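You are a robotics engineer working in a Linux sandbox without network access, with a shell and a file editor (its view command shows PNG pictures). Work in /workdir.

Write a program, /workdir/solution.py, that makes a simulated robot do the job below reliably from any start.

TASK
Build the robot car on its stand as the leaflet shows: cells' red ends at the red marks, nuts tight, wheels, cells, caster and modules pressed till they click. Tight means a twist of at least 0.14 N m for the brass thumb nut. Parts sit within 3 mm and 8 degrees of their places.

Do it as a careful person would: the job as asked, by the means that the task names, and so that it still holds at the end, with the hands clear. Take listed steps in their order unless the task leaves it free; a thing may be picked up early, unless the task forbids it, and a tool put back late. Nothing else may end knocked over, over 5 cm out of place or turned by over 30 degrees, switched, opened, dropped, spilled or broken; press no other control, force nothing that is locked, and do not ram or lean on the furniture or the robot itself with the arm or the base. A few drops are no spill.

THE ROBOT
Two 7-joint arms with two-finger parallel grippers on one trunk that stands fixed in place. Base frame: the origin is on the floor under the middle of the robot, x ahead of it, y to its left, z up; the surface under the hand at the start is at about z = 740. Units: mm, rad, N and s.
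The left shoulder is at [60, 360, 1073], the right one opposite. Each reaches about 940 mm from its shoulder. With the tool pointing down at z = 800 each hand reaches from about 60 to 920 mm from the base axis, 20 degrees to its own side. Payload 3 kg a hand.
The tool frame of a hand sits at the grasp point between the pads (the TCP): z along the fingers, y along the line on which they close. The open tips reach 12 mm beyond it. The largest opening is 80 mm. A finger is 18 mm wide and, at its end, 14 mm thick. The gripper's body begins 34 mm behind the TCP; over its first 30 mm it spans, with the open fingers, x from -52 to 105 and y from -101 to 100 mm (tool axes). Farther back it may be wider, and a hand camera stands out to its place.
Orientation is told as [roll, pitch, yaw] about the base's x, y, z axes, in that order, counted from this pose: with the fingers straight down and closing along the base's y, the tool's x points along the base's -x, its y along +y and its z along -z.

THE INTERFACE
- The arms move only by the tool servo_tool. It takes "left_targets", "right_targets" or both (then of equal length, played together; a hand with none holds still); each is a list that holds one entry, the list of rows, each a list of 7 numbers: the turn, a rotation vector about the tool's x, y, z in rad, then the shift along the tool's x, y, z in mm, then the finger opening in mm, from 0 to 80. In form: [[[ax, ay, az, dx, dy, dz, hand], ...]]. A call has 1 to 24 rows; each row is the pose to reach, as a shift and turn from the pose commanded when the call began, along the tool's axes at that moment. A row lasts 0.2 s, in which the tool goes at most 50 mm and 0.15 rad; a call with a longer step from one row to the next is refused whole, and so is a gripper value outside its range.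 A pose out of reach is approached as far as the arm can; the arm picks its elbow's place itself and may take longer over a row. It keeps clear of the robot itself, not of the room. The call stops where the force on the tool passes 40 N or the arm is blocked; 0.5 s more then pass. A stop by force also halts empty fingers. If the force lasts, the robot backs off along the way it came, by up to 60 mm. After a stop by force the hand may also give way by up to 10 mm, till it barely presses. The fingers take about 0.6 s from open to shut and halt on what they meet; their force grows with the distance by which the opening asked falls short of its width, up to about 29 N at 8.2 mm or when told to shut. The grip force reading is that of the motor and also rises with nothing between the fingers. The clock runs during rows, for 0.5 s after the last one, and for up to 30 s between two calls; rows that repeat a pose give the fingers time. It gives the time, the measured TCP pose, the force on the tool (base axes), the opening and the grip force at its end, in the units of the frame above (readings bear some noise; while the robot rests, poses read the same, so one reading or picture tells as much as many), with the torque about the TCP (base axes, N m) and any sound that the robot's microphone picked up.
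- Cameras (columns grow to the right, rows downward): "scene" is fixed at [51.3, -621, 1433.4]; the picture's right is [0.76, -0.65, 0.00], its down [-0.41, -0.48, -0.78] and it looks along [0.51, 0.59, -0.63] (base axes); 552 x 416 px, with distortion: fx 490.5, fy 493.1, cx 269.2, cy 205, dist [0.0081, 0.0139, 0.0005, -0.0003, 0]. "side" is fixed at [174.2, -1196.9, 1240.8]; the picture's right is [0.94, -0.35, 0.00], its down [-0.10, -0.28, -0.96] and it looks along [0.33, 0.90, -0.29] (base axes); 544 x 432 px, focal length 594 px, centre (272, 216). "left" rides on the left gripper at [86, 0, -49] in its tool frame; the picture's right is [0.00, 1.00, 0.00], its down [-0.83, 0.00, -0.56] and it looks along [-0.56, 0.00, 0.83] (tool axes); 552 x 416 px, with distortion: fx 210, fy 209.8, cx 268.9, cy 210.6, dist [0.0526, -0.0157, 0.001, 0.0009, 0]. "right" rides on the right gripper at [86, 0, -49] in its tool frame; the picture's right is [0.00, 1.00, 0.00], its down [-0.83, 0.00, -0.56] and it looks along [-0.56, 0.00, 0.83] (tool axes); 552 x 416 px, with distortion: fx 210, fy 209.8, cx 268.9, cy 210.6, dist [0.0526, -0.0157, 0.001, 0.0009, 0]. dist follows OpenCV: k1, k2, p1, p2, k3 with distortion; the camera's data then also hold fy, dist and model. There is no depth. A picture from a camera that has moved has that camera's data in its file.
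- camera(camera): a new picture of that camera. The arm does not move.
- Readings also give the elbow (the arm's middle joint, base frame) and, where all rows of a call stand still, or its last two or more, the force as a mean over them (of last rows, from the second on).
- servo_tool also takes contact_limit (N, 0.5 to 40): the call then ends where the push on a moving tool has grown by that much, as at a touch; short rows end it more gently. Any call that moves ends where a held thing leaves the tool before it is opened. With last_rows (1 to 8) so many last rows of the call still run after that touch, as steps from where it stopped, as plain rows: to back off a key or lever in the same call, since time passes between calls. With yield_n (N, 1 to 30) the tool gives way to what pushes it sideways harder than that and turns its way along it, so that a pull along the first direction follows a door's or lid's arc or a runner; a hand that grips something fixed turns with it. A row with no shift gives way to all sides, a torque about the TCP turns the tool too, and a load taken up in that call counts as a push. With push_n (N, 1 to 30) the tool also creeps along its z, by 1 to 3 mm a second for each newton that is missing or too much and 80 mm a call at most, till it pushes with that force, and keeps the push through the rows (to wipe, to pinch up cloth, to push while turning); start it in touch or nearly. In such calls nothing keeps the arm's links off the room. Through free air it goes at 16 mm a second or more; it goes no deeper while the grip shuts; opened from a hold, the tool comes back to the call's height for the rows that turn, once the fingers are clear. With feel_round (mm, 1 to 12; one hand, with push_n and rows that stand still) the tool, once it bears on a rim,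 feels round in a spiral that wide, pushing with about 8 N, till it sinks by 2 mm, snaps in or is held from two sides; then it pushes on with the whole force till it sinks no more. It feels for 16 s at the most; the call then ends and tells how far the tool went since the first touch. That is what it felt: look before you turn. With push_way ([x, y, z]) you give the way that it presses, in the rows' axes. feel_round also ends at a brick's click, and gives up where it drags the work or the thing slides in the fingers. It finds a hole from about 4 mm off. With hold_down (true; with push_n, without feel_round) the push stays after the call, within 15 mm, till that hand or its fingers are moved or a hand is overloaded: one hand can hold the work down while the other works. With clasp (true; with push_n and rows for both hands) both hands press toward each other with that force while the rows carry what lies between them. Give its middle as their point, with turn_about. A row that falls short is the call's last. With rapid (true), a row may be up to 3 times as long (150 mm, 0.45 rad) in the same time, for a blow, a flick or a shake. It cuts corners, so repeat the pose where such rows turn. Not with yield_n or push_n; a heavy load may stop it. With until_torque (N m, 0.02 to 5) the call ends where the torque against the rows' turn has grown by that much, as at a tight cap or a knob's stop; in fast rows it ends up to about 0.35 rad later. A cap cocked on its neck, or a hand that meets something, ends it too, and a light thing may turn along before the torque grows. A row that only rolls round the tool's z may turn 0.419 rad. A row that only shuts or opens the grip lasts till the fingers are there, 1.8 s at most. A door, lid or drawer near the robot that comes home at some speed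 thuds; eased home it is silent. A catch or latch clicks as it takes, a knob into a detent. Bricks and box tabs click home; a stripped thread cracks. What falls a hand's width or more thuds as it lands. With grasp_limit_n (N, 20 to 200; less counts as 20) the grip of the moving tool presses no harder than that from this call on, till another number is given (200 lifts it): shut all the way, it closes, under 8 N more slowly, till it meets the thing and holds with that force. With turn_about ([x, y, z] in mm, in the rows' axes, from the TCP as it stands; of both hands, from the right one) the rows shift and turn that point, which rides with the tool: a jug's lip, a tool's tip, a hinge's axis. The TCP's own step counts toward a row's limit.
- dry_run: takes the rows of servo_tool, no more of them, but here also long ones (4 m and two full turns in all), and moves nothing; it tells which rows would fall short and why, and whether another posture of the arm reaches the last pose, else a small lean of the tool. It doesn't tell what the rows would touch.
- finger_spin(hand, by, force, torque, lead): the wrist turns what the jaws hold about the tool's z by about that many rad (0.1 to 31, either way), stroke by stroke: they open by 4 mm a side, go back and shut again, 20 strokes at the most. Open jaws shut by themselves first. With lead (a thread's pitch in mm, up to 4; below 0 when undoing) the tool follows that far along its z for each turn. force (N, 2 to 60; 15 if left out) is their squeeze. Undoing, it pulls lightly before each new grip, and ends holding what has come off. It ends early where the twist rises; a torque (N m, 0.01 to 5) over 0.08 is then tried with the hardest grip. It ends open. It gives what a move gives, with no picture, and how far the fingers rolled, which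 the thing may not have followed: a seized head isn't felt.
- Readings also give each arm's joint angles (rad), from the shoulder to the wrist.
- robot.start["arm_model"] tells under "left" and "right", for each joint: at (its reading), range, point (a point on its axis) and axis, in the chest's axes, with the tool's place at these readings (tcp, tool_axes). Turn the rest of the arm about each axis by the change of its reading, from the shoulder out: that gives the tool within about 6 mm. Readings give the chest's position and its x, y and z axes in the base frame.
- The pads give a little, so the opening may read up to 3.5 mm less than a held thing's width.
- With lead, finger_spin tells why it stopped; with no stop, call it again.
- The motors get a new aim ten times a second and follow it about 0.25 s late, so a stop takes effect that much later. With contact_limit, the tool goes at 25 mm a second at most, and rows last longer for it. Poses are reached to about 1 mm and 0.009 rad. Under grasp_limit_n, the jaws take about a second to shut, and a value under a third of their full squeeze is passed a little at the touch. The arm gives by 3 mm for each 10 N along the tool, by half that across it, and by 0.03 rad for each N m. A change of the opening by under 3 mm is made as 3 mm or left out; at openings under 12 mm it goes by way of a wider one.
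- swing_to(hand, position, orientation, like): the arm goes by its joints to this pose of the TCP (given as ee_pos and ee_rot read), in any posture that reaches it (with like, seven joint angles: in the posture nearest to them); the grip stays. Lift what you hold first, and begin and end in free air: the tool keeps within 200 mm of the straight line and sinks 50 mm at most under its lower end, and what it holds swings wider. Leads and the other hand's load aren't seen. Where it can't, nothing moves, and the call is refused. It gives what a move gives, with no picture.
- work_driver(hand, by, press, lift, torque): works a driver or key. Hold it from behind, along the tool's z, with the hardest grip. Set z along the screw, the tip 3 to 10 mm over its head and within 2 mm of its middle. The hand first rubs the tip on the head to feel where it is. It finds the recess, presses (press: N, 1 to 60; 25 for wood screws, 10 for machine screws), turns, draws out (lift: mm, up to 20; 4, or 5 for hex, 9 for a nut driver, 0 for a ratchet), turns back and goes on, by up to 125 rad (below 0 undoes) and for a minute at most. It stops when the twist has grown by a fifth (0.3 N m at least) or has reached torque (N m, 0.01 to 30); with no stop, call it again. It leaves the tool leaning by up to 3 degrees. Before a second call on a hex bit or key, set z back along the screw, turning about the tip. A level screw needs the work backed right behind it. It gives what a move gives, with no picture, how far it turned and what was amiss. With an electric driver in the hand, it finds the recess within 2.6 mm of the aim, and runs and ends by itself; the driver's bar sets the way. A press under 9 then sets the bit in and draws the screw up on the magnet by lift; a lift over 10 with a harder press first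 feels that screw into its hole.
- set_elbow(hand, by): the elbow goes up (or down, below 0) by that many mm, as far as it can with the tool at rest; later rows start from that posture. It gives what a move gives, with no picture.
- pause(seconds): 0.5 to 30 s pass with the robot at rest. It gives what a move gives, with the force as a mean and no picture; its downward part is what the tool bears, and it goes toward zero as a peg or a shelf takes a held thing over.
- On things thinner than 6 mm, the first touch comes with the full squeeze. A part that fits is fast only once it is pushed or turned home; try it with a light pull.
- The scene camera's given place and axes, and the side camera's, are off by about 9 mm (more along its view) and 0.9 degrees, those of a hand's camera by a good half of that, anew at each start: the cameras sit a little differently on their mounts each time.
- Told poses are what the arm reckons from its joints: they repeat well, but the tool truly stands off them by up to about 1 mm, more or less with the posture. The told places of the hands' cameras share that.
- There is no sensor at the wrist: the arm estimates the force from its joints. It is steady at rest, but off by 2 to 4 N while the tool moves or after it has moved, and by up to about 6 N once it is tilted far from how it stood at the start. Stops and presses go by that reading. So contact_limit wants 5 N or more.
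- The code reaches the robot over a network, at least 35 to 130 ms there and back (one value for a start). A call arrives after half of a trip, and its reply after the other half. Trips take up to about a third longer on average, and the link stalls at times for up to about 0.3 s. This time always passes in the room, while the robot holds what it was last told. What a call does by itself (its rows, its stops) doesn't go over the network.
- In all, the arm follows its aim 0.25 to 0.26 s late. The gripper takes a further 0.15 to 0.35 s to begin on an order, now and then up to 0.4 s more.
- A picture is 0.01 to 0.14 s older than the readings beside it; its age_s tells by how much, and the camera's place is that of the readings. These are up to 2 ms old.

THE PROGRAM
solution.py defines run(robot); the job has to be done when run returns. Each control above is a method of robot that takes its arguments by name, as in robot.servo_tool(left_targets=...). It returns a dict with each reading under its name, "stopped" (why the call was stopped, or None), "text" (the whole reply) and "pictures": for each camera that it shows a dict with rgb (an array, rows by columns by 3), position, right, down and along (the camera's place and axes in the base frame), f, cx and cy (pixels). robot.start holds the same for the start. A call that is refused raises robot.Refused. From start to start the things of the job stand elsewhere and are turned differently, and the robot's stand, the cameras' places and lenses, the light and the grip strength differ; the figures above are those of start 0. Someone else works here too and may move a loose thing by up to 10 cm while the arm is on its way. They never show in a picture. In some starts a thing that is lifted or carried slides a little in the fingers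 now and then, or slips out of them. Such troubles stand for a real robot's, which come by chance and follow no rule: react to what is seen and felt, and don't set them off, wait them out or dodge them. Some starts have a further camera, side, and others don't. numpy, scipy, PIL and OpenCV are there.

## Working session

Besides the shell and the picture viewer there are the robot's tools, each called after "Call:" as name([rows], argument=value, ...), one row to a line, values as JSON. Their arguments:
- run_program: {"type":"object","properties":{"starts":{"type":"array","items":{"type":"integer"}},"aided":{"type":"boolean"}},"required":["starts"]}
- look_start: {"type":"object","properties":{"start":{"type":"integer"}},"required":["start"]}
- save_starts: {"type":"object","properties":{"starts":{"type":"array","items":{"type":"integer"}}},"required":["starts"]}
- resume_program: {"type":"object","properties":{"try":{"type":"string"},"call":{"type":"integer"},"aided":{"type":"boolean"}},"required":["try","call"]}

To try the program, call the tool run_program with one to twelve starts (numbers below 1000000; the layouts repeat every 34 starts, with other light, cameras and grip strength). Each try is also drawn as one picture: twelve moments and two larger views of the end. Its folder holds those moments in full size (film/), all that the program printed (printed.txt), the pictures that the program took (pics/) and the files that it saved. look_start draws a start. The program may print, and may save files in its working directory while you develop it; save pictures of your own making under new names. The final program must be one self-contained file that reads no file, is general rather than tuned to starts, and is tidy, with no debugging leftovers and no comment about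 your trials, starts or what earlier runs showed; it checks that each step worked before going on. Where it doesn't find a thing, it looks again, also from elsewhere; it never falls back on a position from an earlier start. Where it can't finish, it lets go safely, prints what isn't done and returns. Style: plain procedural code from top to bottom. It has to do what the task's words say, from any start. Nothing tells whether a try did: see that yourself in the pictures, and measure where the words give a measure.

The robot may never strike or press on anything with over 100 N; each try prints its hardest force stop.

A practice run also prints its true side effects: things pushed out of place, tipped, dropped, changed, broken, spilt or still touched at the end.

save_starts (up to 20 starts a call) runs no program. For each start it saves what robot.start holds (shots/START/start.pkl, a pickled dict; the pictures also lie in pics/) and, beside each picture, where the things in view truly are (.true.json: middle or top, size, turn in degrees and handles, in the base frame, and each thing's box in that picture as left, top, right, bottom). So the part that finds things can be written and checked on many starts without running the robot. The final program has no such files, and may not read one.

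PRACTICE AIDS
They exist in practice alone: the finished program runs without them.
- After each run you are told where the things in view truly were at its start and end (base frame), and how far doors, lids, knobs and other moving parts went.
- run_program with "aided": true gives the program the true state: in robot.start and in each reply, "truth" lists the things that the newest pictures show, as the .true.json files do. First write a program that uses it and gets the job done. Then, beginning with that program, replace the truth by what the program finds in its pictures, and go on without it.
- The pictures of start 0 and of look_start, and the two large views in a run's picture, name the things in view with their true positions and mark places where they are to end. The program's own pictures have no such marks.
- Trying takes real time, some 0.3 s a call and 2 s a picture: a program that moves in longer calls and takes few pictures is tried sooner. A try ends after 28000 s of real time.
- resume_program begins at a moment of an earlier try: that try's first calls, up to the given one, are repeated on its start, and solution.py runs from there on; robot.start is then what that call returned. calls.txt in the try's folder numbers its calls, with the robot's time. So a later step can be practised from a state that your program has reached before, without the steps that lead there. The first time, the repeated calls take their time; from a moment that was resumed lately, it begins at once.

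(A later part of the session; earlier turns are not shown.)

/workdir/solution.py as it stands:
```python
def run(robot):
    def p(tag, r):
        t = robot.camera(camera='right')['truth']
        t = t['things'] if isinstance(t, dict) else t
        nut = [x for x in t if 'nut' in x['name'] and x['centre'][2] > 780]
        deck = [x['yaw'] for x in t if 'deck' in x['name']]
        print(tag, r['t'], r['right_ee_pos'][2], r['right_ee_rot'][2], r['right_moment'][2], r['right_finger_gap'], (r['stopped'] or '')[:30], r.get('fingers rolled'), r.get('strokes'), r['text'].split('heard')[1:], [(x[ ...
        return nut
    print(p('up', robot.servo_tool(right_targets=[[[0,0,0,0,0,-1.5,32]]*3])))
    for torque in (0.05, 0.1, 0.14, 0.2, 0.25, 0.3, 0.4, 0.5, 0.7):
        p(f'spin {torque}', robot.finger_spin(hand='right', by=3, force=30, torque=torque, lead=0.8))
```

```bash
cd /workdir && wc -l src/*.py dev/*.py && cat mk.sh
```

```text
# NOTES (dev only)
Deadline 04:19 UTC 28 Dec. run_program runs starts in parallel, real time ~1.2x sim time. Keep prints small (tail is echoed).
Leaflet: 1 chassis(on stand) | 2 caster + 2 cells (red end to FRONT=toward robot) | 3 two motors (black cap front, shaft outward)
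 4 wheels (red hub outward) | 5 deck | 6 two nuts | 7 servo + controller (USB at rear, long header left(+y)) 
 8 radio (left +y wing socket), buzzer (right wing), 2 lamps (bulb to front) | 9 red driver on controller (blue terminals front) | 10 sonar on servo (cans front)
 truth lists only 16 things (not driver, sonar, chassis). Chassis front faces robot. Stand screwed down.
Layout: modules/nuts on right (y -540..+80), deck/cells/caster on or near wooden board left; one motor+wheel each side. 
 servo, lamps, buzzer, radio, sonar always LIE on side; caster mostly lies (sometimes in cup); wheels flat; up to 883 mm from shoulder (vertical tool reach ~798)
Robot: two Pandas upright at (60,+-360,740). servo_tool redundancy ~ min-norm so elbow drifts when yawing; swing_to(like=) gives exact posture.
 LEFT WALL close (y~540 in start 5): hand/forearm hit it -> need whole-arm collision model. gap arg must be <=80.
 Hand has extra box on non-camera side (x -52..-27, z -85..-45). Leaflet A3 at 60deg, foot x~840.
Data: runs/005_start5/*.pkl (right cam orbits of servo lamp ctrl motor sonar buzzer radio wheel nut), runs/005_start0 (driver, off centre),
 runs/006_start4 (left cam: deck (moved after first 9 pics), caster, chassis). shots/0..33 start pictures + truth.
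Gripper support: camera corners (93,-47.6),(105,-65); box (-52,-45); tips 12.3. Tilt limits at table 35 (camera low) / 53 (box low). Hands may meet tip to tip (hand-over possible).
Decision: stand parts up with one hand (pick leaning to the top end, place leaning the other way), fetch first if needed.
Models final in src/b_models.py. Finger model + nominal mount N gives camera mount to .3mm/.2deg (needs good init; sigma>3 diverges). Told camera vs told tool differ ~1mm in base frame.
   152 src/a_geom.py
   145 src/b_models.py
    29 src/b_steps.py
   193 src/c_render.py
   261 src/d_find.py
   177 src/e_arm.py
   257 src/f_plan.py
   143 src/g_move.py
   144 src/h_track.py
   251 src/i_job.py
    30 dev/base0.py
    52 dev/d0.py
    69 dev/dbg.py
    58 dev/exp1.py
    31 dev/exp2.py
    22 dev/geo.py
    61 dev/kin0.py
    17 dev/mosaic.py
    85 dev/pm.py
    47 dev/sf.py
    10 dev/sheet.py
     7 dev/sheet2.py
    23 dev/sv.py
    12 dev/t1.py
    11 dev/t10.py
     8 dev/t11.py
    29 dev/t12.py
     7 dev/t13.py
     9 dev/t14.py
    10 dev/t15.py
     8 dev/t16.py
    21 dev/t17.py
     5 dev/t18.py
    14 dev/t19.py
    17 dev/t2.py
    22 dev/t20.py
    11 dev/t21.py
    13 dev/t22.py
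    15 dev/t23.py
    13 dev/t24.py
    11 dev/t25.py
    23 dev/t3.py
    27 dev/t4.py
    14 dev/t5.py
    13 dev/t6.py
    13 dev/t7.py
     9 dev/t8.py
    18 dev/t9.py
   111 dev/vt.py
     4 dev/zoom.py
  2732 total
#!/bin/bash
cd /workdir; cat src/*.py dev/dbg.py > solution.py; [ -n "$1" ] && echo "$1" > dev/config.json; python -m py_compile solution.py && cat dev/config.json
```

```bash
cd /workdir && cat src/a_geom.py src/b_models.py src/b_steps.py
```

```text
import functools
import itertools

import cv2
import numpy as np
from scipy.linalg import block_diag
from scipy.spatial import ConvexHull, cKDTree
from scipy.spatial.transform import Rotation

TABLE = 740.0
X, Y, Z = np.eye(3)


# ---------------------------------------------------------------- poses

def frame(place=(0, 0, 0), turn=(0, 0, 0)):
    """A 4 x 4 pose from a place and a rotation (matrix or rotation vector)."""
    pose = np.eye(4)
    pose[:3, :3] = turn if np.ndim(turn) == 2 else cv2.Rodrigues(np.array(turn, float))[0]
    pose[:3, 3] = place
    return pose


def shift(x=0.0, y=0.0, z=0.0):
    return frame((x, y, z))


def spin(axis, degrees):
    return frame(turn=np.radians(degrees) * np.asarray(axis, float))


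def inverse(pose):
    return np.linalg.inv(pose)


def carry(pose, points):
    return np.asarray(points) @ pose[:3, :3].T + pose[:3, 3]


def turn_of(pose):
    return Rotation.from_matrix(pose[:3, :3]).as_rotvec()


def heading(vector):
    return float(np.degrees(np.arctan2(vector[1], vector[0])))


def length(vector):
    return float(np.linalg.norm(vector))


def cross_matrix(v):
    return np.array([[0, -v[2], v[1]], [v[2], 0, -v[0]], [-v[1], v[0], 0.0]])


def adjoint(pose):
    """Maps a small move (shift, turn) from a pose's own axes to its parent's."""
    turn = pose[:3, :3]
    return np.block([[turn, cross_matrix(pose[:3, 3]) @ turn], [np.zeros((3, 3)), turn]])


# ---------------------------------------------------------------- convex solids

def solid(normals, reach, faces, low, high, colour):
    normals = np.array(normals, float)
    size = np.linalg.norm(normals, axis=1)
    return {"normals": normals / size[:, None], "reach": np.array(reach) / size, "faces": np.array(faces),
            "corners": np.array(list(itertools.product(*zip(low, high))), float), "colour": colour}


def box(xs, ys, zs, colour, bevel=0.0, cuts=()):
    """A box. All edges may be bevelled; a cut (normal, depth) chamfers one edge."""
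    low, high = np.sort([xs, ys, zs]).T
    normals = [X, Y, Z, -X, -Y, -Z]
    depths = [0.0] * 6
    if bevel:
        cuts = [(a + b, bevel) for a, b in itertools.combinations(normals, 2) if a @ b == 0]
    for normal, depth in cuts:
        normals.append(np.array(normal, float))
        depths.append(depth)
    reach = [np.maximum(n * low, n * high).sum() - d for n, d in zip(normals, depths)]
    return solid(normals, reach, range(len(normals)), low, high, colour)


def rounded(xs, ys, zs, radius, colour):
    """A box with all its edges rounded, so that only its outline shows."""
    low, high = np.sort([xs, ys, zs]).T
    normals = np.array([n for n in itertools.product((-1, -0.41, 0, 0.41, 1), repeat=3) if np.abs(n).max() == 1])
    reach = np.maximum(normals * (low + radius), normals * (high - radius)).sum(1) + radius * np.linalg.norm(normals, axis=1)
    return solid(normals, reach, [0] * len(normals), low, high, colour)


def lathe(profile, colour, sides=20, smooth=False):
    """A convex body of revolution about z, from (radius, z) pairs going upward."""
    angles = np.arange(sides) * 2 * np.pi / sides
    fit = (2 + np.cos(np.pi / sides)) / 3
    normals, reach, faces = [-Z, Z], [-profile[0][1], profile[-1][1]], [0, 1]
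    for k, ((r0, z0), (r1, z1)) in enumerate(zip(profile, profile[1:])):
        normals += [(np.cos(a) * (z1 - z0), np.sin(a) * (z1 - z0), (r0 - r1) * fit) for a in angles]
        reach += [(r0 * (z1 - z0) + z0 * (r0 - r1)) * fit] * sides
        faces += [2 if smooth else 2 + k] * sides
    r = max(radius for radius, _ in profile)
    return solid(normals, reach, faces, (-r, -r, profile[0][1]), (r, r, profile[-1][1]), colour)


def rod(radius, z0, z1, colour, sides=20):
    return lathe([(radius, z0), (radius, z1)], colour, sides)


def ball(radius, colour):
    angles = np.radians(np.linspace(-80, 80, 7))
    return lathe(list(zip(radius * 1.015 * np.cos(angles), radius * 1.015 * np.sin(angles))), colour, 14, True)


def placed(pose, body):
    normals = body["normals"] @ pose[:3, :3].T
    return dict(body, normals=normals, reach=body["reach"] + normals @ pose[:3, 3], corners=carry(pose, body["corners"]))


def socket(x, y, half_x, half_y, wall, z0, z1, colour, chamfer):
    """Four walls round a pocket, chamfered on the inside."""
    walls = []
    for s in (1, -1):
        walls.append(box((x + s * half_x, x + s * (half_x + wall)), (y - half_y - wall, y + half_y + wall), (z0, z1),
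                         colour, cuts=[((-s, 0, 1), chamfer)]))
        walls.append(box((x - half_x - wall, x + half_x + wall), (y + s * half_y, y + s * (half_y + wall)), (z0, z1),
                         colour, cuts=[((0, -s, 1), chamfer)]))
    return walls


def hull(points, colour):
    planes = np.unique(ConvexHull(points).equations.round(4), axis=0)
    return dict(solid(planes[:, :3], -planes[:, 3], range(len(planes)), (0, 0, 0), (0, 0, 0), colour), corners=np.array(points, float))


def depth_in(body, points):
    """How far points lie outside a solid; below 0 inside."""
    return (points @ body["normals"].T - body["reach"]).max(-1)


def skin(model, spacing):
    """Points all over the surface of a model."""
    points = []
    for body in model:
        low, high = body["corners"].min(0), body["corners"].max(0)
        grid = np.stack(np.meshgrid(*[np.linspace(a, b, 2 + int((b - a) / spacing)) for a, b in zip(low, high)]), -1).reshape(-1, 3)
        middle = (low + high) / 2
        rays = grid[((grid == low) | (grid == high)).any(1)] - middle
        points.append(middle + rays / (rays @ body["normals"].T / (body["reach"] - body["normals"] @ middle)).max(1)[:, None])
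    points = np.concatenate(points)
    buried = np.any([depth_in(body, points) < -0.3 for body in model], 0)
    return points[~buried]


# ---------------------------------------------------------------- the things
# A part's axes are the car's once it is fitted: x to the rear, y to the robot's left, z up.
# The car's origin lies on the chassis plate, midway between its studs. Colours are told against the table's.

BLACK, WHITE, SILVER, WOOD = (0.22, 0.24, 0.27), (1.1, 1.18, 1.28), (0.95, 1.02, 1.1), (1.0, 0.78, 0.52)
RED, ORANGE, YELLOW, BRASS = (0.95, 0.27, 0.29), (1.3, 0.68, 0.39), (1.15, 0.98, 0.3), (0.9, 0.73, 0.24)
GREEN, TEAL, PURPLE = (0.22, 0.48, 0.35), (0.27, 0.85, 0.86), (0.58, 0.4, 0.85)
NAVY, BLUE, GREY = (0.3, 0.47, 1.15), (0.28, 0.54, 0.98), (0.6, 0.6, 0.6)
ALONG_X, ALONG_Y = spin(Y, 90), spin(X, -90)
PLATE, POST, DECK = 26.6, 22.9, 3.6


def chassis_model():
    model = [box((-107.7, 60.5), (-51.7, 51.7), (-2.4, 0), BLUE), placed(shift(-86.9), rod(9.7, -1, 0.03, BLACK, 24)),
             box((-29, 41.3), (-25.1, 25.1), (0, 0.3), BLACK), box((-29, 41.3), (-2.3, 2.3), (0, 9.75), BLACK)]
    model += socket(6.15, 0, 32.2, 22.2, 3, 0, 9.8, BLACK, 0.8)
    for s in (1, -1):
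        model += [box((50 * s - 5.25, 50 * s + 5.25), (-19.7, 19.7), (0, POST), BLUE),
                  placed(shift(50 * s), lathe([(2.3, POST), (2.3, 38.8), (1.5, 40.3)], SILVER, 12, True)),
                  box((-107.7, -22.3), (51.7 * s, 49.6 * s), (0, 9.1), BLUE), box((29, 37), (51.7 * s, 49.15 * s), (0, 8.4), BLUE),
                  box((-21.8, -9.8), (11.2 * s, 13.8 * s), (0, 0.4), RED), box((-17.1, -14.5), (6.5 * s, 18.5 * s), (0, 0.41), RED),
                  box((-33.25, -29.1), (4.5 * s, 20.5 * s), (0, 9.65), RED)]
        for end, d in ((-22.3, 1), (46.7, -1)):
            legs = (end + 0.05 * d, end + 8.6 * d)
            model += [box((end, end + 2.55 * d), (26.85 * s, 51.7 * s), (0, 18.1), BLUE, cuts=[((d, 0, 1), 1.3)]),
                      box(legs, (26.85 * s, 29.4 * s), (0, 18.1), BLUE, cuts=[((0, s, 1), 1.3)]),
                      box(legs, (51.7 * s, 49.15 * s), (0, 18.1), BLUE, cuts=[((0, -s, 1), 1.3)])]
        model += [box((-116.1, -109.6), (22.7 * s, 38.3 * s), (-PLATE, 1.5), WOOD), box((62.2, 68.8), (22.7 * s, 38.3 * s), (-PLATE, 1.5), WOOD),
                  box((-61.8, -34.3), (52.3 * s, 60.4 * s), (-PLATE, 1.5), WOOD), box((-109.5, 62.1), (22.7 * s, 37.9 * s), (-PLATE, -2.6), WOOD),
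                  box((-60.5, -34.6), (60.4 * s, 85.9 * s), (-PLATE, 2 - PLATE), SILVER)]
    return model


def deck_model():
    model = [box((-108.5, 60.5), (-29, 29), (0, DECK), WHITE), box((-19.2, 38.4), (-52.2, 52.2), (0.01, DECK - 0.01), WHITE)]
    model += [placed(shift(x), rod(2.85, 1, DECK + 0.03, BLACK, 16)) for x in (-50, 50)]
    for end, d in ((-35.8, 1), (35, -1)):
        model.append(box((end, end + 2 * d), (-29, 29), (DECK, 7.6), WHITE))
        model += [box((end + 0.05 * d, end + 10.5 * d), (29 * s, 27 * s), (DECK, 7.6), WHITE) for s in (1, -1)]
    for x, y, half_x, half_y in ((-78.7, 0, 6.2, 11.7), (-99.3, 19.8, 6.2, 6.2), (-99.3, -19.8, 6.2, 6.2),
                                 (-3.3, 39.9, 9.15, 5.15), (-3.3, -39.9, 7.2, 7.2)):
        model += socket(x, y, half_x, half_y, 2.05, DECK, 9, BLACK, 1.2)
    return model


def board_model():
    """The wooden board with the caster's cup, in the axes of the deck that lies on it."""
    cup = [rod(14.8, -12, 8, WOOD), rod(10, 0, 8.03, BLACK)]
    return [box((-123, 75), (-60, 149), (-18, -12), WOOD)] + [placed(shift(36, 112), body) for body in cup]


@functools.cache
def finger_models(opening):
    def slab(rows, colour):
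        return hull([(s * x, opening / 2 + y, z) for x, ys, z in rows for y in ys for s in (1, -1)], colour)

    finger = [slab([(8.7, (0, 9.4), -5.45), (8.7, (0, 9.4), 9.3), (5.7, (0, 9.4), 12.3)], BLACK),
              slab([(8.9, (9.4, 14.05), -5.8), (8.9, (9.4, 14.05), 9.3), (5.9, (9.4, 14.05), 12.3)], WHITE),
              slab([(8.9, (7.95, 15.55), -5.8), (10.15, (17.7, 25.4), -22.75)], WHITE),
              box((-10.15, 10.15), (opening / 2 + 11.8, opening / 2 + 25.4), (-42, -22.8), WHITE)]
    return finger + [placed(spin(Z, 180), body) for body in finger]


MODELS = {
    "chassis": chassis_model(),
    "deck": deck_model(),
    "board": board_model(),
    "leaflet": [hull([(x, y, z) for x, z in ((0, 0), (150, 260), (170, 0)) for y in (-212, 212)], WHITE)],
    "motor": [rounded((-4.3, 31.7), (-9.35, 9.35), (-11, 11), 2.3, YELLOW), rounded((-16.1, -3.5), (-8.9, 8.9), (-10.5, 10.5), 4.4, YELLOW),
              rounded((-26.8, -16.6), (-8, 8), (-10, 10), 3.7, SILVER), rounded((-31.7, -27.7), (-9.3, 9.3), (-11, 11), 1.6, BLACK),
              placed(shift(21) @ ALONG_Y, lathe([(2.55, 9), (2.55, 22), (1.55, 23.5)], WHITE, 12, True))],
    "wheel": [rod(28.85, 0, 19.2, BLACK, 30), rod(21.7, 18, 19.3, WHITE, 30), rod(19.9, 18, 19.35, GREY, 30), rod(5.7, 18, 19.6, RED)],
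    "caster": [rod(13.9, 0, 2.9, WHITE, 24), lathe([(8.95, 2.9), (8.95, 15.6), (8, 16.6)], WHITE),
               lathe([(7.4, -12.5), (9.35, -10.5), (9.35, 0)], WHITE), placed(shift(z=-12), ball(6.7, SILVER))],
    "cell": [placed(ALONG_X, body) for body in (rod(8.9, -22.4, 32, TEAL), rod(8.9, -31.2, -22.4, RED), rod(3, -32.6, -31.2, SILVER, 12))],
    "nut": [rod(10.65, 3.8, 14, BRASS), rod(6.55, 0, 3.8, BRASS), rod(2.75, 13, 14.05, BLACK, 12)],
    "servo": [box((-6, 6), (-11.45, 11.45), (0, 22.7), NAVY, 0.4), box((-5.9, 5.9), (-15.5, 15.5), (16, 17.9), NAVY),
              rod(5.25, 22.7, 26.8, WHITE), box((-8.3, 8.3), (-10.5, 10.5), (26.9, 29), WHITE)]
             + socket(0, 0, 6.25, 8.4, 2.25, 26.8, 33.9, WHITE, 1.3),
    "controller": [box((-33.3, 33.3), (-26.3, 26.3), (0, 4.1), BLACK), box((-33.3, 33.3), (-26.3, 26.3), (4.1, 6), GREEN),
                   box((20.1, 32.8), (-0.3, 11.8), (6, 13.5), SILVER, 0.5), placed(shift(27.1, -14.1), rod(2.7, 6, 12.5, NAVY, 12)),
                   placed(shift(-5.9) @ spin(Z, 45), box((-6, 6), (-6, 6), (6, 7.2), BLACK))]
                  + socket(-6, 22, 21.3, 2.25, 2.1, 6, 14.3, BLACK, 1.2) + socket(-6, -22, 13.3, 2.25, 2.1, 6, 14.3, BLACK, 1.2),
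    "driver": [box((-24, 24), (-25.8, 25.8), (7.9, 9.4), RED), box((-21, 21), (20, 24), (0, 7.9), BLACK),
               box((-13, 13), (-24, -20), (0, 7.9), BLACK), box((-7.6, 12.1), (-10.1, 10.1), (9.4, 13.4), BLACK)]
              + [box((-7.65, 12.15), (y - 0.73, y + 0.73), (9.4, 25.3), BLACK) for y in np.linspace(-10.1, 10.1, 6)]
              + [box((-22.7, -14.6), (9.5 * s, 20.4 * s), (9.4, 18.5), BLUE, 0.5) for s in (1, -1)],
    "radio": [box((-8.8, 8.8), (-5, 5), (0, 7), BLACK), box((-9, 9), (-0.7, 0.7), (7, 32.8), PURPLE), box((-6.9, 6.9), (-3.15, 3.15), (9.3, 22.8), SILVER)],
    "buzzer": [box((-6.9, 6.9), (-6.9, 6.9), (0, 6.9), BLACK), lathe([(6.8, 6.9), (6.8, 18), (5.8, 18.95)], BLACK), rod(5.25, 18, 19.05, WHITE)],
    "lamp": [box((-5.95, 5.95), (-5.95, 5.95), (0, 20.9), ORANGE, 0.4), placed(shift(-6.75, 0, 14.45), ball(4.55, WHITE))],
    "sonar": [box((-5.8, 5.8), (-7.9, 7.9), (0, 8), BLACK), box((3.6, 5.3), (-22.45, 22.45), (8, 28.9), BLUE)]
             + [placed(shift(0, y, 18.4) @ ALONG_X, rod(8, -8.3, 3.6, SILVER)) for y in (13, -13)],
}
SKINS = {kind: skin(model, 8 if kind in ("board", "leaflet") else 3) for kind, model in MODELS.items()}

# The colour that gives a kind away, and the ways it can rest: each with the turn after which it looks the same, and how odd it is.
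LEVEL, OVER = np.eye(4), spin(X, 180)
KINDS = {
    "chassis": (BLUE, [(LEVEL, 360, 0)]),
    "deck": (WHITE, [(LEVEL, 360, 0)]),
    "motor": (YELLOW, [(LEVEL, 360, 0), (OVER, 360, 0), (spin(X, 90), 360, 0.1), (spin(Y, -15) @ spin(X, -90), 360, 0.15)]),
    "controller": (GREEN, [(LEVEL, 360, 0)]),
    "driver": (RED, [(LEVEL, 360, 0)]),
    "wheel": (BLACK, [(LEVEL, 1, 0), (OVER, 1, 0.25), (spin(X, 90), 360, 0.25)]),
    "cell": (TEAL, [(LEVEL, 360, 0)]),
    "sonar": (BLUE, [(spin(Y, -90), 360, 0), (spin(Y, 91.4), 360, 0.03), (LEVEL, 360, 0.05)]),
    "servo": (NAVY, [(spin(Y, 84.7), 360, 0), (LEVEL, 180, 0.05), (spin(X, 76), 360, 0.1), (OVER, 180, 0.1)]),
    "lamp": (ORANGE, [(spin(X, 90), 360, 0), (spin(X, -90), 360, 0), (spin(Y, 90), 360, 0.03), (spin(Y, -70), 360, 0.08), (LEVEL, 360, 0.05)]),
    "radio": (PURPLE, [(spin(X, 96.7), 360, 0), (LEVEL, 180, 0.05)]),
    "nut": (BRASS, [(LEVEL, 1, 0), (OVER, 1, 0.1), (spin(X, 90), 360, 0.1)]),
    "buzzer": (BLACK, [(spin(X, 90), 360, 0), (LEVEL, 90, 0.05)]),
    "caster": (WHITE, [(spin(X, 90), 360, 0), (spin(X, 110), 360, 0), (spin(X, 66), 360, 0), (LEVEL, 1, 0), (OVER, 1, 0.1)]),
}
ROUND = {"caster": Z, "cell": X, "wheel": Z, "nut": Z}
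ASKEW = ("cell", "caster")
UNMISTAKABLE = ("deck", "wheel", "controller")
SYMMETRY = {"servo": 180, "radio": 180, "buzzer": 90}


def same_twin(kind, pose, like):
    """Of the poses in which a part looks the same, the one nearest to another."""
    if kind in ROUND:
        turn = Rotation.from_matrix((inverse(pose) @ like)[:3, :3]).as_quat()
        return pose @ spin(ROUND[kind], np.degrees(2 * np.arctan2(turn[:3] @ ROUND[kind], turn[3])))
    return max((pose @ spin(Z, turn) for turn in range(0, 360, SYMMETRY.get(kind, 360))), key=lambda twin: (twin * like)[:3, :3].sum())


def gap_between(kind, pose, other):
    """The most that any point of a part moves from one pose to another."""
    points = SKINS[kind][::5]
    return np.linalg.norm(carry(same_twin(kind, pose, other), points) - carry(other, points), axis=1).max()


def angle_between(kind, pose, other):
    return np.degrees(length(turn_of(same_twin(kind, pose, other) @ inverse(other))))


def tilt_between(kind, pose, other):
    """By how many degrees a part must be tipped to rest in one way instead of the other."""
    if kind in ROUND:
        return abs(np.diff(np.degrees(np.arccos(np.clip([pose[2, :3] @ ROUND[kind], other[2, :3] @ ROUND[kind]], -1, 1))))[0])
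    turns = range(0, 360, SYMMETRY.get(kind, 360))
    return np.degrees(np.arccos(min(1, max(max(-1, (pose @ spin(Z, turn))[2, :3] @ other[2, :3]) for turn in turns))))


# ---------------------------------------------------------------- the leaflet

def leaflet_steps():
    """Each part with what it goes onto, its seat there, the way and depth it goes in, and how far short of home the hand lets go."""
    def step(name, kind, host, seat, depth, short=0.0, way=-Z, **more):
        return dict(more, name=name, kind=kind, host=host, seat=seat, depth=depth, short=short, way=way)

    return [
        step("caster", "caster", "chassis", shift(-86.9), 15, 1.0, home=spin(X, 66)),
        step("left cell", "cell", "chassis", shift(6.15, 12.5, 9.4), 9, 5.5),
        step("right cell", "cell", "chassis", shift(6.15, -12.5, 9.4), 9, 10.0, rolls=(10, 15, 20)),
        step("left motor", "motor", "chassis", shift(12.25, 39.25, 11.2), 18, 4.0),
        step("right motor", "motor", "chassis", shift(12.25, -39.25, 11.2) @ spin(X, 180), 18, 4.0, home=spin(X, 180)),
        step("left wheel", "wheel", "left motor", shift(21, 15) @ ALONG_Y, 9, way=-Y, rolls=(0, 8, -8, 16, -16), home=spin(X, 90)),
        step("right wheel", "wheel", "right motor", shift(21, 15) @ ALONG_Y, 9, way=Y, rolls=(0, 8, -8, 16, -16), home=spin(X, 90)),
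        step("deck", "deck", "chassis", shift(z=POST), 17.4),
        step("front nut", "nut", "deck", shift(-50, 0, DECK), 13.8),
        step("rear nut", "nut", "deck", shift(50, 0, DECK), 13.8),
        step("servo", "servo", "deck", shift(-78.7, 0, DECK), 5.4),
        step("controller", "controller", "deck", shift(-0.4, 0, DECK), 4),
        step("radio", "radio", "deck", shift(-3.3, 39.9, DECK), 5.4),
        step("buzzer", "buzzer", "deck", shift(-3.3, -39.9, DECK), 5.4),
        step("left lamp", "lamp", "deck", shift(-99.3, 19.8, DECK), 5.4),
        step("right lamp", "lamp", "deck", shift(-99.3, -19.8, DECK), 5.4),
        step("driver", "driver", "controller", shift(-6, 0, 6), 8.3),
        step("sonar", "sonar", "servo", shift(z=29), 4.9),
    ]
```

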